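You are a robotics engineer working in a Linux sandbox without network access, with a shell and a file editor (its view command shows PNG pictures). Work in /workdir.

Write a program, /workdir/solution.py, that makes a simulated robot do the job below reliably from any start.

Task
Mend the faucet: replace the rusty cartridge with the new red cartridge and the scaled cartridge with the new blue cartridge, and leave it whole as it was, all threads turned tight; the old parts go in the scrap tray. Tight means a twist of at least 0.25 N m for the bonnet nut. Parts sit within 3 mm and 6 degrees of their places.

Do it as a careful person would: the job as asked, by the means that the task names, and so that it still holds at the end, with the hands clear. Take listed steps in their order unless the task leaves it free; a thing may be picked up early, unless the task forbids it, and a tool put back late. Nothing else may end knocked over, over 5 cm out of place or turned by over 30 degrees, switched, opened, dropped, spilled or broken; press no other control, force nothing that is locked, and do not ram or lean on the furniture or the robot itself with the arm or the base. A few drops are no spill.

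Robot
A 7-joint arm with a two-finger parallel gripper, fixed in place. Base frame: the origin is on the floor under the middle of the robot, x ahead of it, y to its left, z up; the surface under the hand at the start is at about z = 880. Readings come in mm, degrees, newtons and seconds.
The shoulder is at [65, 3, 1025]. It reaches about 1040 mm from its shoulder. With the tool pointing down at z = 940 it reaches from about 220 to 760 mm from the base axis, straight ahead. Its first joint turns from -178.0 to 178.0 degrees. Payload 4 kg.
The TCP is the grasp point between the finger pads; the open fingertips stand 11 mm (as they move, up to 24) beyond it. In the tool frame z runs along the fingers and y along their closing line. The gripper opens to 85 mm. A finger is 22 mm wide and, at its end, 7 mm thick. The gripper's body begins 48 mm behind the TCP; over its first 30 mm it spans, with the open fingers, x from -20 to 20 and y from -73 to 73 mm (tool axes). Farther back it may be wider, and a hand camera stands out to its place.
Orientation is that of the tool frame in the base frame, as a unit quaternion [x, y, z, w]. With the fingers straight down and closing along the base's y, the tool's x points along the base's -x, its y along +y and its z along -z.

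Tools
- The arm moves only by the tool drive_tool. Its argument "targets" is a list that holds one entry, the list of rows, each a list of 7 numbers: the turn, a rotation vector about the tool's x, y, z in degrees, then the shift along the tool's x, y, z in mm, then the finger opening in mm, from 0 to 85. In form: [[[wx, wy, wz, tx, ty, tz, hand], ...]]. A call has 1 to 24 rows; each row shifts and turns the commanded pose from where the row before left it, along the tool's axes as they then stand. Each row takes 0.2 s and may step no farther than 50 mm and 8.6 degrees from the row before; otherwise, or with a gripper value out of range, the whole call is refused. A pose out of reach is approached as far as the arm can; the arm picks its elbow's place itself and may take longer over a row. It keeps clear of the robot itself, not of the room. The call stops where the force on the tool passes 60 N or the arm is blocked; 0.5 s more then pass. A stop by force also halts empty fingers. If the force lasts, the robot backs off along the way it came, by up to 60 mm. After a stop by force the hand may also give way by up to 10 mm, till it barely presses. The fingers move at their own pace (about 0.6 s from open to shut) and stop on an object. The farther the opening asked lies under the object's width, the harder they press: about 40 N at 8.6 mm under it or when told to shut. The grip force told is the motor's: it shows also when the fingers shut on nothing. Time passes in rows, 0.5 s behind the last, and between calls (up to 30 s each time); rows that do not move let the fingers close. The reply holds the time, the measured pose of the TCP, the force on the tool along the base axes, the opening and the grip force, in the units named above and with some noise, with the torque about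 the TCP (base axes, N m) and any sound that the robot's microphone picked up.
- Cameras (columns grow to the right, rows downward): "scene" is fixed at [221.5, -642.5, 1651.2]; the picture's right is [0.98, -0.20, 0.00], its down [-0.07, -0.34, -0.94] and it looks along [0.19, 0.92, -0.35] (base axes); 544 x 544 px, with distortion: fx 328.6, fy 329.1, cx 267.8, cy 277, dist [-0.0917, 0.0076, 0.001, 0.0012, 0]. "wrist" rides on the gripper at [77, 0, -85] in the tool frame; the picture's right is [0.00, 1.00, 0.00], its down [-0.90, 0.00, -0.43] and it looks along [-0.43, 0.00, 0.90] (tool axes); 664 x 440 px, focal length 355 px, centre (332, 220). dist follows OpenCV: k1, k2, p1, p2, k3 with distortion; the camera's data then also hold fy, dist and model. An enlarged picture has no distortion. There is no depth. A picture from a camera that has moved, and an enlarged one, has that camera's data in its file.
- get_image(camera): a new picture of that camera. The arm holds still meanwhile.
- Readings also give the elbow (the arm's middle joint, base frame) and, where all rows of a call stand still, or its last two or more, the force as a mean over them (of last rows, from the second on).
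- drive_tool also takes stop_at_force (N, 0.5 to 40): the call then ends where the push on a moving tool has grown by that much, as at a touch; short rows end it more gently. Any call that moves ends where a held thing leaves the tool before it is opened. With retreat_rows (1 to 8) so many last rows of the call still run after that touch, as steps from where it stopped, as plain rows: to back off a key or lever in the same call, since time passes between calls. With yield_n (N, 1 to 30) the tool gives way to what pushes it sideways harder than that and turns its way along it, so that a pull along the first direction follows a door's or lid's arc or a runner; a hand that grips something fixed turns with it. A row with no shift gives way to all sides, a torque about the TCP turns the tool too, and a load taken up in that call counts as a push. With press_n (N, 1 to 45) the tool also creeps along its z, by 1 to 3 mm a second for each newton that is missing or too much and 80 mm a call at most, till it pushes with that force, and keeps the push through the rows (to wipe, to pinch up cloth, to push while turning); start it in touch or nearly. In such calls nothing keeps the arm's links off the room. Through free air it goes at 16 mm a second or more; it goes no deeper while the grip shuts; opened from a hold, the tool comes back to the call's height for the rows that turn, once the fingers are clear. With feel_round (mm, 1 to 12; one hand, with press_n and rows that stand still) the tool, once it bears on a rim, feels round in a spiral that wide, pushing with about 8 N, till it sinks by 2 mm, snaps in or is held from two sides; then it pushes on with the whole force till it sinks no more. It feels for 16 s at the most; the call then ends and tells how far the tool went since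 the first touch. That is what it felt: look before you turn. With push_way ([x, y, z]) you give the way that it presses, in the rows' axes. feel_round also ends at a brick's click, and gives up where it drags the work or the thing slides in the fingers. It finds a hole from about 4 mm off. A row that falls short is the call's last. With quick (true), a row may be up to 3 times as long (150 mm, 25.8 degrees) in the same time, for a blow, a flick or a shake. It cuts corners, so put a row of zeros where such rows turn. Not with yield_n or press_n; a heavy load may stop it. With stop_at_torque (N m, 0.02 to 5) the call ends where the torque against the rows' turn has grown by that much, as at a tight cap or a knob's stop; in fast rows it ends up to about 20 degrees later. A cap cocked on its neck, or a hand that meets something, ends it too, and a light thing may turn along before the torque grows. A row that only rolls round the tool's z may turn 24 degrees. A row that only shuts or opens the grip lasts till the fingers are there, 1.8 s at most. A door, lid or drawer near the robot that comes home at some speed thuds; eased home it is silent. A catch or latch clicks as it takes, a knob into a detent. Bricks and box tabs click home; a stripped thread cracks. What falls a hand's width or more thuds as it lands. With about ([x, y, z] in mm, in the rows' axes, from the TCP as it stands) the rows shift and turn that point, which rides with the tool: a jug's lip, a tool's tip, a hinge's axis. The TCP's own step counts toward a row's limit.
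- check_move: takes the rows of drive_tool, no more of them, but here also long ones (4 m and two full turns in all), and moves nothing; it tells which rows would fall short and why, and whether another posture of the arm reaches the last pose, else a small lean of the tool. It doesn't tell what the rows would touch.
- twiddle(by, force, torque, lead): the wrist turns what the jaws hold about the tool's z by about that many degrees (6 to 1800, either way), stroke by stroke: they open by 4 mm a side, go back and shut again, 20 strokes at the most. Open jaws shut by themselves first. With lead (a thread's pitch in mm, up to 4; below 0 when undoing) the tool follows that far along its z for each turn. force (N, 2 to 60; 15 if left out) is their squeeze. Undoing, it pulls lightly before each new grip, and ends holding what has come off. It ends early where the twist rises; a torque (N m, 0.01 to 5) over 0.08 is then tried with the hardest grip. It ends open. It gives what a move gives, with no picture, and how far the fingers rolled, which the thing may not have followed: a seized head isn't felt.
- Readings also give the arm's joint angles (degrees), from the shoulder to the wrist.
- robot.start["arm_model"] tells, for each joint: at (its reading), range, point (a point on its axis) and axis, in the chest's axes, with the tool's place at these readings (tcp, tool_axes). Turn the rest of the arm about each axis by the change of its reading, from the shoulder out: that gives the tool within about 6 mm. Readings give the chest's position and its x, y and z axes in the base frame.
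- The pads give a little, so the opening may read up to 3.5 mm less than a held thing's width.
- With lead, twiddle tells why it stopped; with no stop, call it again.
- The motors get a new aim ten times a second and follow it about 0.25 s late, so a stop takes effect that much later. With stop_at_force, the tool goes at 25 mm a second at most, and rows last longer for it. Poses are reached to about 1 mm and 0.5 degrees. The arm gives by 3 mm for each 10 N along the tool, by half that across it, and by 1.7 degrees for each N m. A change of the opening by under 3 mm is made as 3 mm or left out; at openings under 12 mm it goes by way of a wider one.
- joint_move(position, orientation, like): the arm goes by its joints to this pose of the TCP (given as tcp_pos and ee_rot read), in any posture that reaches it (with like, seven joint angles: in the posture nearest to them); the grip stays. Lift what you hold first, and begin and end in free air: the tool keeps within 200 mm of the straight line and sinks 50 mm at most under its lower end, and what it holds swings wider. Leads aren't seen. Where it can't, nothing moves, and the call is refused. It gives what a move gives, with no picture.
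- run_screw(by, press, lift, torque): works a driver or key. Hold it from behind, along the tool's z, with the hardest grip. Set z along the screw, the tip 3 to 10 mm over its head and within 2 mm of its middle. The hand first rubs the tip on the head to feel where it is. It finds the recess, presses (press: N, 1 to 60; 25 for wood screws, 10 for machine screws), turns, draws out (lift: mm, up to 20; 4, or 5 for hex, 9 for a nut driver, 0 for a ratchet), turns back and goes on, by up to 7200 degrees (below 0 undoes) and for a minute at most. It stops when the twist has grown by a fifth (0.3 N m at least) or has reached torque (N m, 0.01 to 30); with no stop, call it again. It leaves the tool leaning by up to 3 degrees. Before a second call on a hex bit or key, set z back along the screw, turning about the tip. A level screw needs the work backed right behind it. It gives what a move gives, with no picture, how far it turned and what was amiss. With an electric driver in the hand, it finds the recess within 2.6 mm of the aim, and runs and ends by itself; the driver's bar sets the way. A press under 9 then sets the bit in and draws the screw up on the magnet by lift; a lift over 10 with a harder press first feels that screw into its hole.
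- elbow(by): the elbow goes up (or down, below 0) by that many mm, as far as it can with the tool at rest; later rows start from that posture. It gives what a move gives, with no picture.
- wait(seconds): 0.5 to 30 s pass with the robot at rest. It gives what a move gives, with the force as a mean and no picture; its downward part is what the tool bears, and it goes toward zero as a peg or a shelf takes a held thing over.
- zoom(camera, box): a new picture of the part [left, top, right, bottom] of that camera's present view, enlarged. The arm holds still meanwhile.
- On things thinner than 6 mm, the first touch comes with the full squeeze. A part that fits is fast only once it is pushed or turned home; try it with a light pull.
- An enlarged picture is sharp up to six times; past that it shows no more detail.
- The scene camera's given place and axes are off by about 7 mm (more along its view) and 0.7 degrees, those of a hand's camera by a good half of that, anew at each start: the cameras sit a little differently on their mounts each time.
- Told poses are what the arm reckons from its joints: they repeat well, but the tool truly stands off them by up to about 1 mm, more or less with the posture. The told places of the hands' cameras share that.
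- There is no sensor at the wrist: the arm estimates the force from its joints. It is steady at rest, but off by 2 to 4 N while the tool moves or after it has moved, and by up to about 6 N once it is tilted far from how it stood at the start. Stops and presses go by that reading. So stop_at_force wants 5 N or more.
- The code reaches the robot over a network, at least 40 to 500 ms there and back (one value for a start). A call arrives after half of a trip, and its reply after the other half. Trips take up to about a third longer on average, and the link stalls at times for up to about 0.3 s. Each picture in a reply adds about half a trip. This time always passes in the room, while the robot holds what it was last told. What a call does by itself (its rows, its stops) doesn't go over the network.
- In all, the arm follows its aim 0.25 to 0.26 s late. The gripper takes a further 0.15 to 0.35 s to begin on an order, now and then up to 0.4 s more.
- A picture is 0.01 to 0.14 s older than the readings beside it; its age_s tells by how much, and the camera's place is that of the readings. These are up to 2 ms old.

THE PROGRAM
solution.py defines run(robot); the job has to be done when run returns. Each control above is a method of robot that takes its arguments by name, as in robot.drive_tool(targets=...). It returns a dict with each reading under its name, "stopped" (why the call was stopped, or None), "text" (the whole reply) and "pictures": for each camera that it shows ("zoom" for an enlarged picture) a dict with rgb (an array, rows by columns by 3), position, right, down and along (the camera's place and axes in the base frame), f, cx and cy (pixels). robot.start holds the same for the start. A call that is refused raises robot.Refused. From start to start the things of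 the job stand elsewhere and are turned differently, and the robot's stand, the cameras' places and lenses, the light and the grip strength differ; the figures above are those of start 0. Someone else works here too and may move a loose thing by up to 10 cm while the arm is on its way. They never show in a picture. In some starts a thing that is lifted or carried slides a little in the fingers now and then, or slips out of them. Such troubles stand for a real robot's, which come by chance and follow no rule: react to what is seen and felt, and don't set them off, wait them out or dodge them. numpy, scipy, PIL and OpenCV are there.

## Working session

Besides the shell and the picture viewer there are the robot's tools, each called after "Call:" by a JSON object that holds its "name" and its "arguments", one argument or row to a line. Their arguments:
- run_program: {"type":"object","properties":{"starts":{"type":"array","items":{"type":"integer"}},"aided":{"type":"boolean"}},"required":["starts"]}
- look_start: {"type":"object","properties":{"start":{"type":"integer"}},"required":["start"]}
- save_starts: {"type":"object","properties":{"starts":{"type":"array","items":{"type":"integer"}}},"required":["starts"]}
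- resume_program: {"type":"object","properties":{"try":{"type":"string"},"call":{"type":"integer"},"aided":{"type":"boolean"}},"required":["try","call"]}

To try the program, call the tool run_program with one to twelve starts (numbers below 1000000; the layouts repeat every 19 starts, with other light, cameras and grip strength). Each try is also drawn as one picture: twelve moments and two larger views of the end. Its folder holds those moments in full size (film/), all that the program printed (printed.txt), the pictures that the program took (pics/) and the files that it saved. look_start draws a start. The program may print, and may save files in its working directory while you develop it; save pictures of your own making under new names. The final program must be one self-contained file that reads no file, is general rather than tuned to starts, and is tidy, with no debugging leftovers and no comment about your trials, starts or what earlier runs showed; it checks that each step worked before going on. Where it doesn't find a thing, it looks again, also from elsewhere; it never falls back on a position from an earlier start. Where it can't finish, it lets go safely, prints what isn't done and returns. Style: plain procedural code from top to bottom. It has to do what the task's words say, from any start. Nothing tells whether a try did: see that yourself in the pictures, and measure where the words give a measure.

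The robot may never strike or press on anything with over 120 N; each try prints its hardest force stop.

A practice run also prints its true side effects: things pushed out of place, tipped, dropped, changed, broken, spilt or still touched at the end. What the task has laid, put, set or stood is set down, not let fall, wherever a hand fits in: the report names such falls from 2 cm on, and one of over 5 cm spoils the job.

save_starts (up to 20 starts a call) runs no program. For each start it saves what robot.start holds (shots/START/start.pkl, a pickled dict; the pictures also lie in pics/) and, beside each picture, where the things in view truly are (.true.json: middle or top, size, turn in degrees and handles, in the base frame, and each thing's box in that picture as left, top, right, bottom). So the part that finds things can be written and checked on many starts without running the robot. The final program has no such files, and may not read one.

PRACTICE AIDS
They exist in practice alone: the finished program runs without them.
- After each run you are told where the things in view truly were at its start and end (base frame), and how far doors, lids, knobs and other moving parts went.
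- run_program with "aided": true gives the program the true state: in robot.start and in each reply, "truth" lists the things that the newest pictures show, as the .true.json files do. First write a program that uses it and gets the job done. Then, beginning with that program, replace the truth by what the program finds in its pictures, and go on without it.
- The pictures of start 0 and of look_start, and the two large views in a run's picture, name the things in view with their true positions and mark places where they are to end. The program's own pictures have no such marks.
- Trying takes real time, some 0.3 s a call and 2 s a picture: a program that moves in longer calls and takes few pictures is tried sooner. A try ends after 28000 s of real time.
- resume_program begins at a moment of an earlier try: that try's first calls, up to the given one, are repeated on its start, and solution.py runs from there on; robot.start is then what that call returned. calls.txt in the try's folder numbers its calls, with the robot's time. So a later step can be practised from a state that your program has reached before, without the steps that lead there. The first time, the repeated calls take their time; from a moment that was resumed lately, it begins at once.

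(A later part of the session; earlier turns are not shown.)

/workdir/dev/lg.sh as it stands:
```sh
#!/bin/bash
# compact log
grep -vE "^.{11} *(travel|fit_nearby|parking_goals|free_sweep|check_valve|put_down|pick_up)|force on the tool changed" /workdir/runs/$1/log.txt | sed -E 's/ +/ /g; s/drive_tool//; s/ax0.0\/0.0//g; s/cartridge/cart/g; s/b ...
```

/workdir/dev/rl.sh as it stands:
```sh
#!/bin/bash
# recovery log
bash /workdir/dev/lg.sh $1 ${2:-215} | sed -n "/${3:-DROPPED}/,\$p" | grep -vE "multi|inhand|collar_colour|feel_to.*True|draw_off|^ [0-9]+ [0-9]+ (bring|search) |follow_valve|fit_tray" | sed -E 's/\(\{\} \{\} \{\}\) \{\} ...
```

Call:
{"name": "run_program", "arguments": {
  "starts": [1400,1402,1403,1409],
  "aided": true
}}

```text
start 1400: the program ran to its end; ended at 1793 s after 1150 calls; force stops 0; side effects: none; picture: runs/060_start1400/film.png
truly, at the start (base frame, mm): red cartridge middle [409.0, 41.0, 915.0], turned -32.0 degrees; blue cartridge middle [254.0, -111.0, 915.0], turned 128.0 degrees; bonnet nut middle [570.0, -252.0, 970.0], turned 135.0 degrees; hot lever handle middle [586.0, -267.0, 1009.0], turned 135.0 degrees; bonnet nut middle [427.0, -108.0, 970.0], turned 135.0 degrees; cold lever handle middle [411.0, -93.0, 1009.0], turned 135.0 degrees; faucet scrap top [685.0, -375.0, 884.0], turned 154.0 degrees
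truly, at the end (base frame, mm): red cartridge middle [570.0, -252.0, 979.0], turned 135.0 degrees; bonnet nut middle [570.0, -252.0, 970.0], turned 151.0 degrees; hot lever handle middle [586.0, -268.0, 1009.0], turned 134.0 degrees; bonnet nut middle [427.0, -108.0, 970.0], turned 133.0 degrees; cold lever handle middle [411.0, -93.0, 1010.0], turned 135.0 degrees; rusty cartridge middle [686.0, -336.0, 919.0], turned 41.0 degrees; scaled cartridge middle [654.0, -401.0, 919.0], turned 120.0 degrees; faucet scrap top [685.0, -375.0, 884.0], turned 154.0 degrees; scrap tray middle [685.0, -375.0, 895.0], turned 154.0 degrees; copper coupling middle [581.0, -545.0, 896.0], turned -20.0 degrees; faucet stand middle [509.0, -169.0, 985.0], turned 135.0 degrees; thread tape spool middle [643.0, -627.0, 888.0], turned 18.0 degrees; tool battery middle [439.0, -580.0, 910.0], turned -36.0 degrees; tool battery middle [368.0, -474.0, 910.0], turned -62.0 degrees; thirty amp fuse middle [530.0, -660.0, 887.0], turned -13.0 degrees; trap washer middle [723.0, -681.0, 882.0], turned -105.0 degrees
truly, parts that move: drain drawer slides from 0 (shut) to 344 (open) mm: 0 at the start, 0 to 0 on the way, 0 at the end; tape drawer slides from 0 (shut) to 344 (open) mm: 0 at the start, 0 to 0 on the way, 0 at the end
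203 Trying again: the hot bonnet nut slipped out of the fingers.
351 Trying again: dropped on purpose.
397 Trying again: dropped on purpose.
616 Trying again: the hot handle has moved.
619 Trying again: the hot handle has moved.
1149 Both cartridges are replaced, the faucet is whole again and the old parts are in the scrap tray.

start 1402: the program ran to its end; ended at 1740 s after 893 calls; force stops 0; side effects: faucet handle1 is still touched; faucet old0 was dropped, not set down; picture: runs/060_start1402/film.png
truly, at the start (base frame, mm): red cartridge middle [299.0, 259.0, 915.0], turned -52.0 degrees; blue cartridge middle [234.0, 266.0, 915.0], turned 85.0 degrees; bonnet nut middle [582.0, 175.0, 970.0], turned -180.0 degrees; hot lever handle middle [603.0, 175.0, 1009.0], turned 180.0 degrees; bonnet nut middle [378.0, 175.0, 970.0], turned -180.0 degrees; cold lever handle middle [357.0, 175.0, 1009.0], turned 180.0 degrees; faucet scrap top [701.0, 166.0, 884.0], turned 173.0 degrees; faucet stand middle [480.0, 190.0, 985.0], turned 180.0 degrees; scrap tray middle [701.0, 166.0, 895.0], turned 173.0 degrees; copper pipe piece middle [427.0, -100.0, 887.0], turned 94.0 degrees; drain drawer middle [604.0, 176.0, 761.0], slid to 0.0 (shut 0.0, open 344.0); copper pipe piece middle [358.0, -120.0, 887.0], turned 83.0 degrees
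truly, at the end (base frame, mm): blue cartridge middle [234.0, 270.0, 915.0], turned 94.0 degrees; bonnet nut middle [582.0, 175.0, 970.0], turned -39.0 degrees; hot lever handle middle [603.0, 175.0, 1009.0], turned 179.0 degrees; bonnet nut middle [378.0, 175.0, 970.0], turned -180.0 degrees; cold lever handle middle [98.0, 159.0, 751.0], turned -143.0 degrees; rusty cartridge middle [726.0, 125.0, 900.0], turned 164.0 degrees; scaled cartridge middle [378.0, 175.0, 979.0], turned -180.0 degrees; faucet scrap top [702.0, 164.0, 884.0], turned 174.0 degrees; faucet stand middle [480.0, 191.0, 985.0], turned -180.0 degrees; copper pipe piece middle [427.0, -100.0, 887.0], turned 94.0 degrees; copper pipe piece middle [358.0, -120.0, 887.0], turned 83.0 degrees; tool battery middle [595.0, -125.0, 910.0], turned -17.0 degrees; scrap tray middle [702.0, 164.0, 895.0], turned 174.0 degrees
truly, parts that move: drain drawer slides from 0 (shut) to 344 (open) mm: 0 at the start, 0 to 0 on the way, 0 at the end; tape drawer slides from 0 (shut) to 344 (open) mm: 0 at the start, 0 to 0 on the way, 0 at the end
230 Trying again: dropped on purpose.
287 Trying again: dropped on purpose.
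328 Trying again: dropped on purpose.
466 Trying again: dropped on purpose.
716 Trying again: dropped on purpose.
774 Trying again: the hand has no room to take the cold handle.
845 Trying again: the hand has no room to take the cold handle.
CRASH     ~^^^^^^^^
  File "solution.py", line 1247, in search
    fits.append(examine(part, spot))
                ~~~~~~~^^^^^^^^^^^^
  File "solution.py", line 2037, in examine
    if _cnt[0]>14: raise RuntimeError('dev limit')
                   ^^^^^^^^^^^^^^^^^^^^^^^^^^^^^^^
RuntimeError: dev limit

start 1403: the program ran to its end; ended at 1788 s after 1095 calls; force stops 0; side effects: faucet new1 is still touched; picture: runs/060_start1403/film.png
truly, at the start (base frame, mm): red cartridge middle [198.0, 361.0, 915.0], turned -57.0 degrees; blue cartridge middle [245.0, 144.0, 915.0], turned 136.0 degrees; bonnet nut middle [532.0, 275.0, 970.0], turned -180.0 degrees; hot lever handle middle [553.0, 275.0, 1009.0], turned -180.0 degrees; bonnet nut middle [328.0, 275.0, 970.0], turned -180.0 degrees; cold lever handle middle [307.0, 275.0, 1009.0], turned -180.0 degrees; scaled cartridge middle [328.0, 275.0, 979.0], turned -180.0 degrees; faucet scrap top [657.0, 271.0, 884.0], turned -176.0 degrees; faucet stand middle [430.0, 290.0, 985.0], turned -180.0 degrees
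truly, at the end (base frame, mm): blue cartridge middle [50.0, 119.0, 756.0], turned -145.0 degrees; bonnet nut middle [532.0, 275.0, 970.0], turned -178.0 degrees; hot lever handle middle [553.0, 275.0, 1009.0], turned -180.0 degrees; bonnet nut middle [328.0, 274.0, 970.0], turned -180.0 degrees; cold lever handle middle [570.0, 59.0, 891.0], turned -61.0 degrees; rusty cartridge middle [644.0, 233.0, 919.0], turned 180.0 degrees; scaled cartridge middle [328.0, 274.0, 979.0], turned -180.0 degrees; faucet scrap top [657.0, 271.0, 884.0], turned -176.0 degrees; faucet stand middle [430.0, 290.0, 985.0], turned -180.0 degrees; scrap tray middle [657.0, 271.0, 895.0], turned -176.0 degrees; drain drawer middle [554.0, 276.0, 761.0], slid to 0.0 (shut 0.0, open 344.0); copper pipe piece middle [377.0, 0.0, 887.0], turned 94.0 degrees
truly, parts that move: drain drawer slides from 0 (shut) to 344 (open) mm: 0 at the start, 0 to 0 on the way, 0 at the end
275 Trying again: dropped on purpose.
382 Trying again: the red cartridge slipped out of the fingers.
653 Trying again: dropped on purpose.
695 Trying again: the cold handle did not come along.
718 Trying again: the cold handle did not come along.
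741 Trying again: the cold handle did not come along.
767 Trying again: the cold handle slipped out of the fingers.
809 Trying again: the cold handle slipped out of the fingers.
852 Trying again: the cold handle did not come along.
906 Trying again: the cold handle did not come along.
930 Trying again: the cold handle did not come along.
954 Trying again: the cold handle did not come along.
981 Trying again: the cold handle did not come along.
1007 Trying again: the cold handle did not come along.
1078 Trying again: the cold handle slipped out of the fingers.
CRASH     ~^^^^^^^^
  File "solution.py", line 1247, in search
    fits.append(examine(part, spot))
                ~~~~~~~^^^^^^^^^^^^
  File "solution.py", line 2037, in examine
    if _cnt[0]>14: raise RuntimeError('dev limit')
                   ^^^^^^^^^^^^^^^^^^^^^^^^^^^^^^^
RuntimeError: dev limit

start 1409: the program ran to its end; ended at 2912 s after 1582 calls; force stops 0; side effects: faucet handle1 was dropped, not set down; faucet nut1 was dropped, not set down; faucet handle0 was dropped, not set down; picture: runs/060_start1409/film.png
truly, at the start (base frame, mm): red cartridge middle [261.0, 75.0, 915.0], turned -14.0 degrees; blue cartridge middle [241.0, 140.0, 915.0], turned -11.0 degrees; bonnet nut middle [582.0, 25.0, 970.0], turned -180.0 degrees; hot lever handle middle [603.0, 25.0, 1009.0], turned -180.0 degrees; bonnet nut middle [378.0, 25.0, 970.0], turned -180.0 degrees; cold lever handle middle [357.0, 25.0, 1009.0], turned -180.0 degrees; faucet scrap top [718.0, -30.0, 884.0], turned 155.0 degrees; copper pipe piece middle [358.0, -270.0, 887.0], turned 83.0 degrees; copper pipe piece middle [427.0, -250.0, 887.0], turned 94.0 degrees; faucet stand middle [480.0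, 40.0, 985.0], turned -180.0 degrees; tool battery middle [595.0, -275.0, 910.0], turned -17.0 degrees
truly, at the end (base frame, mm): blue cartridge middle [378.0, 24.0, 979.0], turned 179.0 degrees; bonnet nut middle [582.0, 25.0, 970.0], turned -177.0 degrees; hot lever handle middle [603.0, 25.0, 1009.0], turned 180.0 degrees; bonnet nut middle [378.0, 25.0, 970.0], turned -65.0 degrees; cold lever handle middle [670.0, 36.0, 894.0], turned 50.0 degrees; rusty cartridge middle [689.0, -57.0, 919.0], turned -180.0 degrees; scaled cartridge middle [718.0, 9.0, 919.0], turned -160.0 degrees; faucet scrap top [719.0, -30.0, 884.0], turned 155.0 degrees; faucet stand middle [480.0, 41.0, 985.0], turned -180.0 degrees; scrap tray middle [719.0, -30.0, 895.0], turned 155.0 degrees; tool battery middle [596.0, -275.0, 910.0], turned -18.0 degrees; copper pipe piece middle [424.0, -251.0, 887.0], turned 96.0 degrees; copper coupling middle [796.0, -175.0, 896.0], turned 25.0 degrees; drain drawer middle [604.0, 26.0, 761.0], slid to 0.0 (shut 0.0, open 344.0); tool battery middle [720.0, -300.0, 910.0], turned 9.0 degrees; copper pipe piece middle [358.0, -270.0, 887.0], turned 83.0 degrees
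truly, parts that move: drain drawer slides from 0 (shut) to 344 (open) mm: 0 at the start, 0 to 0 on the way, 0 at the end; tape drawer slides from 0 (shut) to 344 (open) mm: 0 at the start, 0 to 0 on the way, 0 at the end
378 Trying again: dropped on purpose.
484 Trying again: the hot handle slipped out of the fingers.
534 Trying again: the hot handle slipped out of the fingers.
584 Trying again: the hot handle has slid in the fingers.
679 Trying again: dropped on purpose.
720 Trying again: the cold handle did not come along.
745 Trying again: the cold handle did not come along.
917 Trying again: dropped on purpose.
959 Trying again: the cold bonnet nut slipped out of the fingers.
1042 Trying again: dropped on purpose.
1085 Trying again: dropped on purpose.
1317 Trying again: dropped on purpose.
1432 Trying again: the cold handle slipped out of the fingers.
1463 Trying again: the hand has no room to take the cold handle.
1476 Trying again: the hand has no room to take the cold handle.
1486 Trying again: the hand has no room to take the cold handle.
1497 Trying again: the hand has no room to take the cold handle.
1508 Trying again: the hand has no room to take the cold handle.
1519 Trying again: the hand has no room to take the cold handle.
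1529 Trying again: the hand has no room to take the cold handle.
1541 Trying again: the hand has no room to take the cold handle.
1552 Trying again: the hand has no room to take the cold handle.
1562 Trying again: the hand has no room to take the cold handle.
1571 Trying again: the hand has no room to take the cold handle.
1582 Trying again: the hand has no room to take the cold handle.
CRASH     ~^^^^^^^^
  File "solution.py", line 1242, in search
    fits.append(examine(part, last))
                ~~~~~~~^^^^^^^^^^^^
  File "solution.py", line 2037, in examine
    if _cnt[0]>14: raise RuntimeError('dev limit')
                   ^^^^^^^^^^^^^^^^^^^^^^^^^^^^^^^
RuntimeError: dev limit
```

```bash
cd /workdir; grep -h DROPPED runs/060*/log.txt; bash dev/rl.sh 060_start1409 200 | grep -vE "roll|turn_nut|press_cap|sight|find_ports|find_tray|bench_goals|traycheck|fit_anyhow|twist_of" | head -150
```

```text
 351   550      DROPPED red cartridge [-125.05   64.75  290.4 ]
 397   621      DROPPED red cartridge [-101.15   68.29  200.8 ]
 230   380      DROPPED rusty cartridge [154.53 -24.62 169.05]
 287   489      DROPPED red cartridge [-88.29 116.81 170.55]
 328   563      DROPPED red cartridge [-128.41   84.73  143.75]
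 466   817      DROPPED hot bonnet nut [  19.38 -118.55  194.35]
 716  1294      DROPPED cold handle [-101.15    0.51  195.95]
 275   409      DROPPED red cartridge [-107.07   54.09  288.75]
 653  1011      DROPPED cold handle [-99.44 -64.33 195.85]
 378   639      DROPPED hot handle [  88.99 -119.61  195.75]
 679  1173      DROPPED cold handle [-100.8   -64.76  195.05]
 917  1614      DROPPED cold bonnet nut [-80.59 -31.67 193.55]
1042  1838      DROPPED blue cartridge [-149.37   40.05  169.35]
1085  1914      DROPPED blue cartridge [-193.39  -19.34  116.25]
1317  2309      DROPPED cold handle [-139.42 -153.85  252.75]
 378 639 DROPPED hot handle [ 88.99 -119.61 195.75]
 378 639 !! travel Trouble('dropped on purpose')
 378 639 !! put_down Trouble('dropped on purpose')
 378 639 PRINT Trying again: dropped on purpose.
 394 662 changed_spots hot handle -> ((1.2098372 [539.98 -59.81 898.05]) (0.30213067 [664.98 -79.81 898.05]) (0.29768947 [654.98 -39.81 898.05]) (0.13763562 [234.98 80.19 898.05])) 1.21[540. -60. 898.
 403 681 examine hot handle [539.98 -59.81 898.05] -> (1.09 [552.5 -56.19 894.15] ax81.0/87.7) T[540.0, -39.0, 909.0] yaw-97.0 tilt89 z[874.0, 945.0] cpu7.7
 403 681 take_note hot handle [552.5 -56.19 894.15] ax81.0/87.7 -> None astray mid [538.36 -54.52 894.72] z [-0.99 0.12 0.04] loc [ 58.36 -79.72 14.67] T[540.0, -39.0, 909.0] yaw-97.0 tilt89 z[874.0, 
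 406 692 best_grasp hot handle 5000 -> None None 
 407 692 best_grasp hot handle aside [1848] inf -> {} p [538.06 -54.48 905.71] z [ 0. 0. -1.] yaw -97 w 29.0/46 lay True pinch False 
 418 715 way_out hot handle -> [ 0. -0. -0.] 
 425 726 feel_to [ 548.99 -104.28 900.08] ax-60.1/2.3 -> False at [ 548.9 -104. 906.1] F [ 1. -0.6 0.4] 
 435 743 examine hot handle [ 549.75 -104.11 894.02] -> (1.22 [550.95 -76.14 894.75] ax119.3/88.7) T[528.0, -65.0, 891.0] yaw-61.0 tilt90 z[871.0, 911.0] cpu7.6
 435 743 take_note hot handle [550.95 -76.14 894.75] ax119.3/88.7 -> None astray mid [538.49 -83.06 895.07] z [-0.87 -0.49 0.02] loc [ 58.48 -108.26 15.02] T[528.0, -65.0, 891.0] yaw-61.0 tilt90 z[871
 438 754 best_grasp hot handle 7000 -> None None 
 439 754 best_grasp hot handle aside [1296] inf -> {} p [538.23 -83.2 905.2 ] z [ 0. 0. -1.] yaw -61 w 28.5/46 lay True pinch False 
 449 773 way_out hot handle -> [ 0. -0. -0.] 
 459 786 feel_to [ 551.82 -128.68 899.91] ax-59.9/1.1 -> False at [ 552.1 -128.6 905. ] F [ 1. -1.9 -0.2] 
 470 805 examine hot handle [ 552.28 -128.49 894.68] -> (1.11 [ 564.68 -121.61 894.83] ax120.1/87.9) T[542.0, -110.0, 891.0] yaw-60.0 tilt90 z[871.0, 911.0] cpu7.0
 470 805 take_note hot handle [ 564.68 -121.61 894.83] ax120.1/87.9 -> None astray mid [ 552.33 -128.7 895.35] z [-0.87 -0.5 0.04] loc [ 72.31 -153.91 15.3 ] T[542.0, -110.0, 891.0] yaw-60.0 tilt90 z[
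 473 821 best_grasp hot handle 9000 -> {} p [ 530.95 -115.71 905.67] z [ 0.64 0.37 -0.67] yaw 30 w 72.5/85 lay False pinch False 
 479 834 way_out hot handle -> [ 0. -0. -0.] 
 484 843 >  {} stop: stopped in row 13: the held thing left the tool; the commanded pose is [] [ 552.2 -131.5 986.3] F [-0.8 -0.4 -2.1] Tz -0.17 w 35.8 
 484 843 !! travel Trouble('the hot handle slipped out of the fingers')
 484 843 !! put_down Trouble('the hot handle slipped out of the fingers')
 484 843 PRINT Trying again: the hot handle slipped out of the fingers.
 501 870 changed_spots hot handle -> [5] 1.01[ 675. -150. 898.] 0.29[655. -40. 898.] 0.28[665. -80. 898.] 0.15[585. -45. 898.] 0.14[225. 75. 898.] 
 509 884 examine hot handle [ 674.98 -149.81 898.05] -> (1.18 [ 687.19 -150.8 894.63] ax-67.4/88.4) T[682.0, -177.0, 891.0] yaw112.0 tilt90 z[871.0, 911.0] cpu7.6
 509 884 take_note hot handle [ 687.19 -150.8 894.63] ax-67.4/88.4 -> None astray mid [ 674.06 -156.33 895.02] z [-0.92 -0.39 0.03] loc [ 194.04 -181.56 14.97] T[682.0, -177.0, 891.0] yaw112.0 tilt90 
 512 899 best_grasp hot handle 11000 -> {} p [ 673.27 -180.42 906.99] z [ 0.54 0.23 -0.81] yaw -157 w 72.3/80 lay False pinch False cpu1.5
 525 925 way_out hot handle -> [ 0. -0. -0.] 
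 533 939 has_slid hot handle -> False hold [-12.89 21.89 23.85] pitch 52.7 | p [ 581.28 -118.89 918.76] ax24.5/52.6 T[595.0, -113.0, 908.0] yaw-75.0 tilt2 z[893.0, 923.0] 
 534 942 >  {'stop_at_force': 7} stop: stopped in row 5: the held thing left the tool; the commanded pose is [] [ 578.5 -116.8 903.1] F [-3.2 1.4 3.9] Tz -0.22 w 28.5 
 534 942 !! feel_to Trouble('the hot handle slipped out of the fingers')
 534 942 !! put_down Trouble('the hot handle slipped out of the fingers')
 534 942 PRINT Trying again: the hot handle slipped out of the fingers.
 550 966 changed_spots hot handle -> ((1.3379556 [ 579.98 -114.81 898.05]) (0.30173856 [664.98 -79.81 898.05]) (0.138087 [224.98 75.19 898.05])) 1.34[ 580. -115. 898.] 0.30[665. -80. 898.] 0.14[225. 7
 559 984 examine hot handle [ 579.98 -114.81 898.05] -> (1.86 [ 576.74 -119.84 880.45] ax34.9/0.9) T[595.0, -107.0, 894.0] yaw-144.0 tilt0 z[880.0, 908.0] cpu7.4
 559 984 take_note hot handle [ 576.74 -119.84 880.45] ax34.9/0.9 -> None bench mid [ 576.74 -119.84 894.3 ] z [0. 0. 1.] loc [ 96.72 -145.06 14.25] T[595.0, -107.0, 894.0] yaw-144.0 tilt0 z[880.0, 90
 565 998 best_grasp hot handle hot ((0 [581.64 25.21 995.05] 0.01)) inf -> {} p [ 577.48 -119.51 906.05] z [ 0. 0. -1.] yaw 37 w 28.3/45 lay False pinch False 
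 576 1015 way_out hot handle -> [ 0. -0. -0.] 
 584 1026 has_slid hot handle -> True hold [-10.49 -1.02 26.55] pitch 35.3 | p [ 582.34 26.09 1051.48] ax1.3/0.7 T[601.0, 26.0, 1025.0] yaw179.0 tilt11 z[1004.0, 1047.0] 
 584 1026 !! put_down Trouble('the hot handle has slid in the fingers')
 584 1026 PRINT Trying again: the hot handle has slid in the fingers.
 590 1036 has_slid hot handle -> True hold [-7.48 -0.75 37.4 ] pitch 11.5 | p [ 577.68 -119.98 921.5 ] ax64.2/35.3 T[592.0, -94.0, 910.0] yaw-119.0 tilt24 z[883.0, 938.0] 
 604 1056 best_grasp hot handle hot ((0 [581.64 25.21 995.05] 0.01)) inf -> {} p [ 580.41 -113.5 906.05] z [ 0. -0. -1.] yaw 90 w 28.3/45 lay False pinch False 
 616 1072 way_out hot handle -> [ 0. -0. -0.] 
 624 1083 has_slid hot handle -> False hold [ 0.09 0. 26.75] pitch -0.1 | p [ 581.51 25.84 1053.84] ax1.2/0.2 T[604.0, 26.0, 1041.0] yaw-180.0 tilt0 z[1027.0, 1055.0] 
 626 1088 feel_to [ 581.59 25.17 1016.8 ] ax1.0/0.1 -> False at [ 581.5 25.2 1023.3] F [-0.3 -0.1 -1.2] 
 627 1091 >  {'press_n': 15} stop: [] [ 581.5 25.2 1023.1] F [-3.7 0.8 13.9] Tz -0.2 w 28.5 
 642 1115 feel_to [ 581.64 25.21 1035.55] -> False at [ 581.6 25.1 1048.5] F [ 0.4 -1.5 -0.3] 
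 643 1118 >  {'press_n': 25} stop: [] [ 581.3 25.5 1048.2] F [-3.6 -2. 25.3] Tz -0.08 w 0.0 
 650 1127 feel_to [ 581.64 25.21 1035.55] -> False at [ 581.3 24.9 1048.6] F [ 1.6 -0.6 0.2] 
 651 1130 >  {'press_n': 45} stop: ['heard: snap'] [ 581.1 24.8 1047.2] F [-6.8 -1.7 44.5] Tz -0.09 w 0.0 
 666 1152 best_grasp cold handle inf -> {} p [ 378.32 25.16 1021.05] z [ 0. 0. -1.] yaw 1 w 28.3/45 lay False pinch False 
 673 1164 way_out cold handle -> [ 0. -0. -0.] 
 675 1166 feel_to [ 378.4 25.4 1029.7] ax1.3/0.0 -> False at [ 378.4 25.4 1021.7] F [ 1.1 -1.5 -0.6] 
 676 1168 >  {} stop: ['heard: pop'] [ 378.5 25. 1037.7] F [ 0.1 -0.6 -3.3] Tz -0.17 w 28.5 
 679 1173 >  {} stop: ['heard: thud'] [ 379.2 -39.6 1075.1] F [ 1.4 0.3 -2.5] Tz -0.14 w 44.5 
 679 1173 DROPPED cold handle [-100.8 -64.76 195.05]
 679 1173 !! travel Trouble('dropped on purpose')
 679 1173 !! put_down Trouble('dropped on purpose')
 679 1173 PRINT Trying again: dropped on purpose.
 696 1199 changed_spots cold handle -> [5] 0.93[ 275. -105. 898.] 0.25[660. -40. 898.] 0.22[670. -85. 898.] 0.18[365. -45. 898.] 0.16[230. 85. 898.] 
 704 1217 examine cold handle [ 274.98 -104.81 898.05] -> (1.15 [ 267.69 -102.16 910.29] ax18.1/2.1) T[289.0, -96.0, 894.0] yaw17.0 tilt180 z[880.0, 908.0] cpu7.5
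 704 1217 take_note cold handle [ 267.69 -102.16 910.29] ax18.1/2.1 -> None astray mid [ 268.15 -102.39 896.05] z [ 0.03 -0.02 -1. ] loc [-211.86 -127.52 16. ] T[289.0, -96.0, 894.0] yaw17.0 tilt180 z
 706 1227 best_grasp cold handle 5000 -> None None 
 707 1227 best_grasp cold handle aside [1752] inf -> {} p [ 292.09 -106.23 907.27] z [-0.21 0.7 -0.69] yaw -71 w 72.6/85 lay True pinch False 
 720 1252 !! pick_up Trouble('the cold handle did not come along')
 720 1252 PRINT Trying again: the cold handle did not come along.
 730 1270 examine cold handle [ 268.15 -102.39 896.05] -> (1.13 [285.85 -87.16 909.45] ax37.3/1.3) T[304.0, -74.0, 894.0] yaw36.0 tilt180 z[880.0, 908.0] cpu7.4
 730 1270 take_note cold handle [285.85 -87.16 909.45] ax37.3/1.3 -> None astray mid [286.17 -87.08 895.2 ] z [ 0.02 0.01 -1. ] loc [-193.84 -112.21 15.15] T[304.0, -74.0, 894.0] yaw36.0 tilt180 z[880
 734 1287 best_grasp cold handle 7000 -> None None 
 735 1287 best_grasp cold handle aside [1752] inf -> {} p [310.19 -82.94 906.17] z [-0.44 0.59 -0.68] yaw -52 w 72.6/85 lay True pinch False 
 745 1309 !! pick_up Trouble('the cold handle did not come along')
 745 1309 PRINT Trying again: the cold handle did not come along.
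 754 1326 examine cold handle [286.17 -87.08 895.2 ] -> (1.16 [296.61 -69.23 910.01] ax48.4/0.9) T[311.0, -53.0, 894.0] yaw47.0 tilt180 z[880.0, 908.0] cpu7.5
 754 1326 take_note cold handle [296.61 -69.23 910.01] ax48.4/0.9 -> None astray mid [296.83 -69.17 895.76] z [ 0.02 0. -1. ] loc [-183.17 -94.31 15.71] T[311.0, -53.0, 894.0] yaw47.0 tilt180 z[880.0,
 758 1343 best_grasp cold handle 9000 -> None None 
 759 1343 best_grasp cold handle aside [1752] inf -> {} p [307.03 -78.65 919.86] z [-0.55 0.5 -0.68] yaw -41 w 28.9/46 lay True pinch True 
 771 1364 way_out cold handle -> [ 0. -0. -0.] 
 780 1380 feel_to [301.79 -86.56 903.18] ax-90.4/42.0 -> False at [301.5 -86.9 907.6] F [ 1.2 -0.8 -0.7] 
 791 1399 examine cold handle [ 301.77 -111.08 894.5 ] -> (1.11 [306.42 -99.2 894.86] ax-0.6/88.3) T[328.0, -114.0, 891.0] yaw-1.0 tilt90 z[871.0, 911.0] cpu7.9
 791 1399 take_note cold handle [306.42 -99.2 894.86] ax-0.6/88.3 -> None astray mid [ 306.34 -113.44 895.28] z [-0.01 -1. 0.03] loc [-173.68 -138.58 15.23] T[328.0, -114.0, 891.0] yaw-1.0 tilt90 z[87
 793 1410 best_grasp cold handle 11000 -> {} p [ 328.17 -125.65 905.69] z [ 0. 0.74 -0.67] yaw -90 w 72.4/85 lay False pinch False 
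 803 1429 way_out cold handle -> [ 0. -0. -0.] 
 813 1444 has_slid cold handle -> False hold [-9.74 21.9 27.11] pitch 40.0 | p [ 330.08 -102.1 921.28] ax-81.3/40.1 T[332.0, -116.0, 908.0] yaw-1.0 tilt2 z[894.0, 923.0] 
 815 1448 feel_to [ 330.04 -101.63 902.14] ax-81.3/40.0 -> False at [ 329.8 -101.7 906.9] F [ 2.2 -0.2 -1.2] 
 905 1594 best_grasp cold nut inf -> {} p [378.32 25.16 986.05] z [ 0. 0. -1.] yaw 105 w 42.8/60 lay False pinch False 
 913 1607 way_out cold nut -> [-0. 0. 0.] 
 917 1614 >  {} stop: ['heard: thud'] [ 399.4 -6.5 1073.6] F [ 0.4 0.3 -1.6] Tz -0.13 w 58.9 
 917 1614 DROPPED cold nut [-80.59 -31.67 193.55]
 917 1614 !! travel Trouble('dropped on purpose')
 917 1614 !! put_down Trouble('dropped on purpose')
 917 1614 PRINT Trying again: dropped on purpose.
 932 1637 changed_spots cold nut -> [6] 1.45[405. -90. 898.] 0.69[405. -15. 956.] 0.28[660. -40. 898.] 0.26[420. 40. 956.] 0.21[465. -15. 956.] 0.14[225. 75. 898.] 
 941 1656 examine cold nut [404.98 -89.81 898.05] -> (1.51 [403.45 -86.8 907.08] ax-109.8/0.5) T[404.0, -87.0, 893.0] yaw168.0 tilt180 z[880.0, 906.0] cpu5.9
 941 1656 take_note cold nut [403.45 -86.8 907.08] ax-109.8/0.5 -> None astray mid [403.49 -86.7 894.08] z [ 0. 0.01 -1. ] loc [ -76.52 -111.87 14.03] T[404.0, -87.0, 893.0] yaw168.0 tilt180 z[880.0, 
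 943 1664 best_grasp cold nut 5000 -> None None 
 944 1664 best_grasp cold nut aside [1152] inf -> {} p [402.49 -88.09 905.36] z [ 0.34 0.49 -0.8 ] yaw -125 w 42.8/60 lay True pinch False 
 955 1686 way_out cold nut -> [ 0. -0. -0.] 
 959 1696 >  {} stop: stopped in row 23: the held thing left the tool; the commanded pose is ['heard: thud'] [ 488.9 -180.8 984.2] F [-0.8 -0.2 -2.2] Tz -0.14 w 29.1 
 959 1696 !! travel Trouble('the cold nut slipped out of the fingers')
 959 1696 !! put_down Trouble('the cold nut slipped out of the fingers')
 959 1696 PRINT Trying again: the cold nut slipped out of the fingers.
 973 1718 changed_spots cold nut -> [7] 1.09[ 450. -155. 898.] 0.33[365. -45. 898.] 0.27[420. 40. 956.] 0.27[660. -40. 898.] 0.20[670. -85. 898.] 0.15[ 570. -245. 898.] 0.14[225. 75. 898.] 
 982 1737 examine cold nut [ 449.98 -154.81 898.05] -> (1.68 [ 443.09 -159.78 881.18] ax-0.0/0.7) T[443.0, -160.0, 893.0] yaw-69.0 tilt0 z[880.0, 906.0] cpu6.2
 982 1737 take_note cold nut [ 443.09 -159.78 881.18] ax-0.0/0.7 -> None bench mid [ 443.09 -159.78 893.05] z [0. 0. 1.] loc [ -36.94 -184.96 13. ] T[443.0, -160.0, 893.0] yaw-69.0 tilt0 z[880.0, 906.
 990 1754 best_grasp scaled cart tray [72] inf -> {} p [ 378.32 25.16 1005.55] z [ 0. 0. -1.] yaw 90 w 9.6/27 lay False pinch False 
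 999 1770 way_out scaled cart -> [-0. 0. 0.] 
1008 1783 has_slid scaled cart -> False hold [-0.51 0. 61.55] pitch 0.2 | p [717.36 9.65 985.73] ax110.1/0.2 T[718.0, 9.0, 959.0] yaw-160.0 tilt0 z[924.0, 993.0] 
1011 1789 feel_to [717.9 9.66 940.6 ] ax109.8/0.2 -> False at [717.6 9.2 945.9] F [-1.1 -0.6 -1.1] 
1017 1795 bring blue cart cold
1029 1819 best_grasp blue cart cold ((0 [378.32 25.16 944.05] 90.01) (0 [378.32 25.16 944.05] -89.99)) inf -> {} p [240.88 139.51 941.55] z [ 0. 0. -1.] yaw 50 w 9.6/27 lay False pinch False 
1039 1832 way_out blue cart -> [-0. 0. 0.] 
1042 1838 >  {} stop: ['heard: thud'] [ 330.6 65.2 1049.4] F [-0.5 0. -1.2] Tz -0.19 w 25.3 
1042 1838 DROPPED blue cart [-149.37 40.05 169.35]
1042 1838 !! travel Trouble('dropped on purpose')
1042 1838 !! put_down Trouble('dropped on purpose')
1042 1838 PRINT Trying again: dropped on purpose.
1042 1838 search blue cart
1059 1863 changed_spots blue cart -> [8] 1.11[290. 35. 898.] 0.54[350. -5. 956.] 0.42[ 410. -170. 898.] 0.30[660. -40. 898.] 0.29[220. 140. 898.] 0.25[420. 40. 956.] 0.20[695. 30. 898.] 0.12[500. -45.
1069 1883 examine blue cart [289.98 35.19 898.05] -> (1.22 [288.5 66.92 891.35] ax-100.2/79.6) T[288.0, 33.0, 896.0] yaw167.0 tilt80 z[870.0, 923.0] cpu7.8
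1069 1883 take_note blue cart [288.5 66.92 891.35] ax-100.2/79.6 -> None astray mid [287.85 33. 897.59] z [-0.02 -0.98 0.18] loc [-192.13 7.86 17.54] T[288.0, 33.0, 896.0] yaw167.0 tilt80 z[870.0, 923
1072 1894 best_grasp blue cart 5000 -> {} p [287.34 6.45 907.14] z [ 0.01 0.59 -0.81] yaw 89 w 9.6/27 lay False pinch False 
1082 1909 way_out blue cart -> [-0. 0. 0.] 
1085 1914 >  {} stop: ['heard: thud'] [286.6 5.8 996.3] F [-0.6 -1.3 -4.9] Tz -0.26 w 25.0 
1085 1914 DROPPED blue cart [-193.39 -19.34 116.25]
1085 1914 !! travel Trouble('dropped on purpose')
1085 1914 !! put_down Trouble('dropped on purpose')
1085 1914 PRINT Trying again: dropped on purpose.
1085 1914 search blue cart
1103 1943 changed_spots blue cart -> [8] 1.19[290. 25. 898.] 0.66[350. -15. 956.] 0.41[ 410. -170. 898.] 0.32[660. -40. 898.] 0.28[220. 140. 898.] 0.26[420. 40. 956.] 0.21[695. 30. 898.] 0.15[495. -45
1112 1961 examine blue cart [289.98 25.19 898.05] -> (1.23 [284.15 51.05 891.18] ax-80.0/79.9) T[285.0, 17.0, 896.0] yaw168.0 tilt80 z[870.0, 923.0] cpu7.3
1112 1961 take_note blue cart [284.15 51.05 891.18] ax-80.0/79.9 -> None astray mid [284.38 17.08 897.21] z [ 0.01 -0.98 0.17] loc [-195.61 -8.06 17.16] T[285.0, 17.0, 896.0] yaw168.0 tilt80 z[870.0, 
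1115 1971 best_grasp blue cart 7000 -> {} p [284.55 -9.51 906.95] z [-0. 0.59 -0.81] yaw 90 w 9.6/27 lay False pinch False 
1124 1985 way_out blue cart -> [ 0. -0. -0.] 
1134 1999 has_slid blue cart -> False hold [39.79 0. 48.4 ] pitch -44.3 | p [260.45 -59.34 957.38] ax88.0/44.2 T[261.0, -65.0, 929.0] yaw124.0 tilt1 z[894.0, 964.0] 
1136 2004 feel_to [260.16 -59.58 937.48] ax88.6/44.3 -> False at [260.6 -59.6 942.9] F [-0.2 -0.8 -1.5] 
1148 2020 best_grasp blue cart cold ((0 [378.32 25.16 944.05] 90.01) (0 [378.32 25.16 944.05] -89.99)) inf -> {} p [260.67 -65.05 941.55] z [ 0. 0. -1.] yaw -85 w 9.6/27 lay False pinch False 
1155 2031 way_out blue cart -> [ 0. -0. -0.] 
1163 2040 has_slid blue cart -> False hold [ 0.18 0. 61.55] pitch 0.2 | p [ 378.76 26.01 1044.59] ax-29.9/0.1 T[379.0, 26.0, 1018.0] yaw180.0 tilt0 z[983.0, 1052.0] 
1165 2046 feel_to [ 378.11 25.49 1000.6 ] ax-30.0/0.2 -> False at [ 377.6 24.9 1005.4] F [ 1.2 -1.2 -1.1] 
1166 2048 >  {'press_n': 15} stop: [] [ 377.7 24.9 1005.4] F [-2.1 -1.7 14.3] Tz -0.16 w 9.6 
1173 2055 bring cold nut cold
1178 2064 best_grasp cold nut cold [24] inf -> {} p [ 443.23 -159.2 904.55] z [ 0. 0. -1.] yaw 15 w 42.8/60 lay False pinch False 
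1188 2080 way_out cold nut -> [ 0. -0. -0.] 
1196 2090 has_slid cold nut -> False hold [-0.38 0. 24.45] pitch -0.0 | p [ 379.55 25.77 1051.44] ax45.2/0.5 T[379.0, 25.0, 1040.0] yaw-39.0 tilt1 z[1027.0, 1053.0] 
1198 2097 feel_to [378.56 25.47 981. ] ax45.2/0.1 -> False at [378.6 25.3 985.6] F [ 0. -1. -2.] 
1285 2257 >  {'stop_at_torque': 0.5} stop: stopped in row 12: the torque grew by the amount asked; the commanded [] [379. 25.8 981.7] F [-1.5 0. 2.2] Tz -0.12 w 41.6 
1293 2268 >  {'stop_at_torque': 0.5} stop: stopped in row 2: the torque grew by the amount asked; the commanded p [] [378.1 25.1 981.5] F [ 0.5 -1.4 -2.1] Tz -0.61 w 41.6 
```

```bash
cd /workdir && F='roll|turn_nut|press_cap|sight|find_ports|find_tray|bench_goals|traycheck|fit_anyhow|twist_of|way_out|!! (travel|put_down)|PRINT.*purpose|changed_spots|examine|None None|press_n'; bash dev/rl.sh 060_start1402 170 | grep -vE "$F" | head -70; echo; bash dev/rl.sh 060_start1409 190 | grep -vE "$F" | awk '$1>=584 && $1<=604 || $1>1310' | head -40
```

```text
 230 380 DROPPED rusty cart [154.53 -24.62 169.05]
 254 416 take_note rusty cart [717.13 92.9 894.96] ax59.5/79.6 -> None astray mid [726.22 125.59 901.19] z [0.26 0.95 0.18] loc [246.24 -49.68 21.24] T[726.0, 125.0, 900.
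 276 471 best_grasp red cart hot ((0 [581.57 175.19 943.95] 90.03) (0 [581.57 175.19 943.95] -89.97)) inf -> {} p [298.76 259.29 941.45] z [ 0. 0. -1.] yaw 128 w 9.6/27 l
 287 489 >  {} stop: ['heard: thud'] [ 391.6 291.9 1050.5] F [ 0.1 0.3 -0.9] Tz -0.09 w 26.1 
 287 489 DROPPED red cart [-88.29 116.81 170.55]
 312 527 take_note red cart [352.65 283.15 890.99] ax-80.8/80.3 -> None astray mid [351.18 249.17 896.81] z [-0.04 -0.98 0.17] loc [-128.74 74.1 16.86] T[351.0, 249.0, 89
 316 539 best_grasp red cart aside [864] inf -> {} p [351.39 254. 906.1 ] z [ 0. 0. -1.] yaw 88 w 30.0/47 lay True pinch False 
 328 563 >  {} stop: ['heard: thud'] [ 351.5 259.8 1023.7] F [-0.4 1. -1.7] Tz -0.03 w 46.0 
 328 563 DROPPED red cart [-128.41 84.73 143.75]
 353 602 take_note red cart [353.58 274.33 891.13] ax-63.7/80.1 -> None astray mid [368.74 243.92 897.07] z [ 0.44 -0.88 0.17] loc [-111.18 68.84 17.12] T[369.0, 244.0, 8
 356 613 best_grasp red cart aside [840] inf -> {} p [354.9 271.69 907.46] z [ 0. 0. -1.] yaw 116 w 22.0/39 lay True pinch True 
 373 644 feel_to [273.2 100.4 905.41] ax105.2/10.2 -> False at [273.7 100.7 910.9] F [-0.2 1.4 -1.6] 
 383 660 take_note red cart [280.15 111.32 890.79] ax-60.1/80.0 -> None astray mid [294.41 80.48 896.81] z [ 0.41 -0.89 0.17] loc [-185.59 -94.56 16.86] T[295.0, 80.0, 89
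 386 674 best_grasp red cart 9000 -> {} p [305.57 56.35 906.56] z [-0.25 0.53 -0.81] yaw 115 w 9.6/27 lay False pinch False 
 400 701 >  {} stop: [] [286.4 77.7 977.5] F [-0.7 0.5 0.1] Tz 0.03 w 9.4 clock: 701.1 | tcp_pos: [286.4, 77.7, 977.5] | ee_rot: [0.364, 0.852, -0.147, 0.346] | force: [-
 403 704 has_slid red cart -> False hold [39.56 -0. 47.73] pitch -44.1 | p [287.46 78.87 955.76] ax134.3/44.1 T[291.0, 75.0, 928.0] yaw-67.0 tilt0 z[894.0, 963.0] 
 405 709 feel_to [286.76 78.58 936.76] ax134.2/44.1 -> False at [286.1 78.7 941.8] F [-0.9 0.7 0.1] 
 424 749 best_grasp red cart hot ((0 [581.57 175.19 943.95] 90.03) (0 [581.57 175.19 943.95] -89.97)) inf -> {} p [289.94 75.1 941.45] z [ 0. 0. -1.] yaw -82 w 9.6/27 lay
 438 771 has_slid red cart -> False hold [ 0.11 0. 60.95] pitch -0.2 | p [ 581.64 175.46 1044.67] ax-14.9/0.3 T[581.0, 175.0, 1018.0] yaw0.0 tilt0 z[984.0, 1053.0] 
 441 779 feel_to [581.63 175.16 999.9 ] ax-15.1/0.2 -> False at [ 581.1 175.2 1004.9] F [-0.6 1.6 -0.2] 
 456 799 best_grasp hot nut hot [24] inf -> {} p [500.25 55.92 904.45] z [-0. 0. -1.] yaw -30 w 42.8/60 lay False pinch False 
 466 817 >  {} stop: ['heard: thud'] [ 499.4 56.6 1074.3] F [-1.4 1. -1.4] Tz -0.09 w 58.5 
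 466 817 DROPPED hot nut [ 19.38 -118.55 194.35]
 493 859 take_note hot nut [519.04 102.02 913.23] ax-99.5/20.9 -> None astray mid [519.02 106.66 901.09] z [-0. 0.36 -0.93] loc [ 39.03 -68.5 21.14] T[519.0, 107.0, 900.0
 496 873 best_grasp hot nut aside [1344] inf -> {} p [514.85 89.08 920.42] z [ 0.24 0.79 -0.56] yaw -117 w 41.2/58 lay True pinch True cpu3.9
 514 917 feel_to [507.62 -46.49 906.3 ] ax59.9/54.3 -> False at [508. -46.8 912. ] F [-1.3 0.6 2. ] 
 525 936 take_note hot nut [509.9 -32.91 901.91] ax62.2/89.8 -> None astray mid [516.29 -21.59 901.95] z [0.49 0.87 0. ] loc [ 36.23 -196.75 22. ] T[516.0, -22.0, 902.0] 
 529 949 best_grasp hot nut 7000 -> {} p [522.07 -11.33 903.78] z [-0.37 -0.65 -0.67] yaw -119 w 42.8/60 lay False pinch False 
 549 986 has_slid hot nut -> False hold [15.2 -0. 19.67] pitch -42.1 | p [518.71 -26.02 918.94] ax-150.3/42.1 T[521.0, -25.0, 907.0] yaw-46.0 tilt1 z[894.0, 920.0] 
 551 990 feel_to [518.43 -25.83 899.74] ax-150.2/42.1 -> False at [518.5 -26.2 904.8] F [-2. 0.4 0.8] 
 560 1004 best_grasp hot nut hot [24] inf -> {} p [521.13 -24.35 904.45] z [-0. -0. -1.] yaw -60 w 42.8/60 lay False pinch False 
 572 1024 has_slid hot nut -> False hold [-0.38 0. 24.35] pitch 0.2 | p [ 581.55 174.61 1050.52] ax-45.0/0.4 T[582.0, 174.0, 1039.0] yaw-31.0 tilt0 z[1026.0, 1052.0] 
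 574 1031 feel_to [581.87 175.07 980.8 ] ax-44.7/0.3 -> False at [581.4 175.7 985.4] F [-3.8 -0.4 0.3] 
 626 1161 >  {'stop_at_torque': 0.5} stop: stopped in row 13: the torque grew by the amount asked; the commanded [] [581.6 175.3 981.2] F [0.3 3.4 1.1] Tz -0.51 w 41.7 
 636 1174 >  {'stop_at_torque': 0.5} stop: stopped in row 4: the torque grew by the amount asked; the commanded p [] [581.7 175.4 981.3] F [-1.3 -0.8 3.3] Tz -0.54 w 41.7
 648 1189 best_grasp hot handle hot ((0 [581.57 175.19 994.95] 0.03)) inf -> {} p [580.18 55.12 905.95] z [ 0. -0. -1.] yaw -15 w 28.3/45 lay False pinch False 
 664 1214 has_slid hot handle -> False hold [-0.13 -0. 25.65] pitch 0.1 | p [ 580.96 174.7 1052.53] ax-1.2/0.5 T[603.0, 174.0, 1041.0] yaw179.0 tilt1 z[1027.0, 1056.0] 
 666 1219 feel_to [ 581.65 175.18 1015.6 ] ax-0.9/0.1 -> False at [ 581.7 175.1 1022.3] F [-1.2 1.1 0.9] 
 679 1238 feel_to [ 581.57 175.19 1035.45] -> False at [ 581.8 175.1 1048.5] F [-1.4 2.2 0.1] 
 688 1251 feel_to [ 581.57 175.19 1035.45] -> False at [ 581.3 174.9 1048.5] F [-1.5 0.2 1. ] 
 702 1272 best_grasp cold handle inf -> {} p [ 378.34 175.09 1020.95] z [ 0. 0. -1.] yaw -179 w 28.3/45 lay False pinch False 
 713 1289 feel_to [ 378.8 175.2 1029.2] ax-179.5/0.1 -> False at [ 378.8 175.2 1021.2] F [-1.2 0.8 -0.2] 
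 714 1291 >  {} stop: ['heard: pop'] [ 378.1 175.1 1036.6] F [-1.2 1.5 -1.7] Tz -0.12 w 28.5 
 716 1294 DROPPED cold handle [-101.15 0.51 195.95]
 717 1295 >  {} stop: ['heard: thud'] [ 378.6 175.1 1079.6] F [-1.1 1.7 0. ] Tz -0.13 w 85.0 
 769 1429 take_note cold handle [727.19 110.14 879.48] ax71.1/18.3 -> None astray mid [723.59 107.46 893. ] z [-0.25 -0.19 0.95] loc [243.6 -67.8 13.05] T[98.0, 159.0, 75
 774 1446 PRINT Trying again: the hand has no room to take the cold handle.
 840 1620 take_note cold handle [725.73 110.81 878.7 ] ax69.5/18.3 -> None astray mid [722.34 107.9 892.24] z [-0.24 -0.2 0.95] loc [242.35 -67.36 12.29] T[98.0, 159.0, 7
 845 1636 PRINT Trying again: the hand has no room to take the cold handle.
 893 1740 !! search RuntimeError('dev limit')
 893 1740 !! bring RuntimeError('dev limit')
 893 1740 Traceback (most recent call last):
 File "solution.py", line 1991, in run
 try: _run(_Proxy(robot))
 ~~~~^^^^^^^^^^^^^^^
 File "solution.py", line 1893, in run
 mend(side)
 ~~~~^^^^^^
 File "solution.py", line 1852, in mend
 bring(valve['handle'], 'bench')
 ~~~~~^^^^^^^^^^^^^^^^^^^^^^^^^^
 File "solution.py", line 2042, in bring
 return _br0(part,place)
 File "solution.py", line 1950, in g
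 try: r=f(*a,**k)
 ~^^^^^^^^
 File "solution.py", line 1711, in bring
 locate(part)
 ~~~~~~^^^^^^
 File "solution.py", line 1302, in locate

 584 1026 has_slid hot handle -> True hold [-10.49 -1.02 26.55] pitch 35.3 | p [ 582.34 26.09 1051.48] ax1.3/0.7 T[601.0, 26.0, 1025.0] yaw179.0 tilt11 z[1004.0, 1047.0] 
 584 1026 PRINT Trying again: the hot handle has slid in the fingers.
 590 1036 has_slid hot handle -> True hold [-7.48 -0.75 37.4 ] pitch 11.5 | p [ 577.68 -119.98 921.5 ] ax64.2/35.3 T[592.0, -94.0, 910.0] yaw-119.0 tilt24 z[883.0, 938.0] 
 604 1056 best_grasp hot handle hot ((0 [581.64 25.21 995.05] 0.01)) inf -> {} p [ 580.41 -113.5 906.05] z [ 0. -0. -1.] yaw 90 w 28.3/45 lay False pinch False 
1317 2309 >  {} stop: ['heard: thud'] [ 340.6 -128.7 1132.8] F [ 0.8 -0.5 -1.8] Tz -0.22 w 44.8 
1317 2309 DROPPED cold handle [-139.42 -153.85 252.75]
1317 2309 search cold handle
1348 2369 take_note cold handle [ 512.36 -390.2 894.26] ax54.3/87.9 -> None astray mid [ 500.84 -381.83 894.77] z [-0.81 0.59 0.04] loc [ 20.75 -407.02 14.72] T[513.0, -365.0, 891.0] yaw55.0
1353 2384 best_grasp cold handle aside [1824] inf -> {} p [ 499.33 -373.69 905.68] z [ 0. 0. -1.] yaw 99 w 39.8/57 lay True pinch False 
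1372 2418 feel_to [ 487.11 -195.9 900.55] ax60.0/2.2 -> False at [ 487.2 -196.5 906.9] F [ 0.4 -0.4 0. ] 
1375 2422 search cold handle
1383 2434 take_note cold handle [ 486.38 -216.96 895.1 ] ax14.0/89.9 -> None astray mid [ 482.93 -203.14 895.12] z [-0.24 0.97 0. ] loc [ 2.89 -228.32 15.07] T[503.0, -198.0, 891.0] yaw14.0 
1388 2453 best_grasp cold handle 7000 -> {} p [ 501.7 -188.08 905.94] z [ 0.14 -0.57 -0.81] yaw 104 w 72.1/85 lay False pinch False 
1408 2483 has_slid cold handle -> False hold [-13.69 -21.86 22.58] pitch 53.8 | p [ 498.4 -218.08 918.28] ax19.4/54.0 T[512.0, -214.0, 908.0] yaw-62.0 tilt1 z[894.0, 923.0] 
1410 2488 feel_to [ 497.77 -218.81 899.43] ax19.4/53.8 -> False at [ 497.2 -219. 904.3] F [-0.4 -0.3 -1.6] 
1421 2505 best_grasp cold handle cold ((0 [378.32 25.16 995.05] 180.01)) inf -> {} p [ 500.5 -195.12 906.05] z [ 0. -0. -1.] yaw 119 w 28.3/45 lay False pinch False 
1432 2523 >  {} stop: stopped in row 4: the held thing left the tool; the commanded pose is ['heard: thud'] [ 473.8 -148.6 1075.4] F [ 2.1 -0.6 -2.8] Tz 0.03 w 0.0 
1432 2523 PRINT Trying again: the cold handle slipped out of the fingers.
1432 2523 search cold handle
1458 2568 take_note cold handle [656.47 20.02 909.24] ax50.7/0.5 -> None astray mid [656.49 20.13 894.99] z [ 0. 0.01 -1. ] loc [176.51 -5.1 14.94] T[670.0, 36.0, 894.0] yaw50.0 tilt180 z[88
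1463 2580 PRINT Trying again: the hand has no room to take the cold handle.
1463 2580 search cold handle
1472 2600 take_note cold handle [656.58 19.99 909.89] ax51.7/0.7 -> None astray mid [656.47 19.85 895.64] z [-0.01 -0.01 -1. ] loc [176.49 -5.39 15.59] T[670.0, 36.0, 894.0] yaw50.0 tilt180 
1476 2612 PRINT Trying again: the hand has no room to take the cold handle.
1476 2612 search cold handle
1483 2630 take_note cold handle [656.53 19.64 910.04] ax51.4/1.1 -> None astray mid [656.68 19.87 895.8 ] z [ 0.01 0.02 -1. ] loc [176.7 -5.36 15.75] T[670.0, 36.0, 894.0] yaw50.0 tilt180 z[
1486 2641 PRINT Trying again: the hand has no room to take the cold handle.
1486 2641 search cold handle
1492 2658 take_note cold handle [656.67 19.8 910.17] ax51.4/0.4 -> None astray mid [656.57 19.8 895.92] z [-0.01 -0. -1. ] loc [176.59 -5.43 15.87] T[670.0, 36.0, 894.0] yaw50.0 tilt180 z[88
1497 2672 PRINT Trying again: the hand has no room to take the cold handle.
1497 2672 search cold handle
1505 2690 take_note cold handle [656.41 19.8 910.01] ax50.3/1.1 -> None astray mid [656.58 20.01 895.76] z [ 0.01 0.02 -1. ] loc [176.6 -5.22 15.71] T[670.0, 36.0, 894.0] yaw50.0 tilt180 z[8
1508 2700 PRINT Trying again: the hand has no room to take the cold handle.
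1508 2700 search cold handle
1515 2718 take_note cold handle [656.36 19.93 910.19] ax51.6/0.9 -> None astray mid [656.52 20.08 895.94] z [ 0.01 0.01 -1. ] loc [176.53 -5.15 15.89] T[670.0, 36.0, 894.0] yaw50.0 tilt180 z
1519 2731 PRINT Trying again: the hand has no room to take the cold handle.
1519 2731 search cold handle
1526 2748 take_note cold handle [656.61 19.71 910.42] ax50.2/0.9 -> None astray mid [656.66 19.92 896.17] z [ 0. 0.02 -1. ] loc [176.68 -5.31 16.12] T[670.0, 36.0, 894.0] yaw50.0 tilt180 z[8
1529 2760 PRINT Trying again: the hand has no room to take the cold handle.
1529 2760 search cold handle
```

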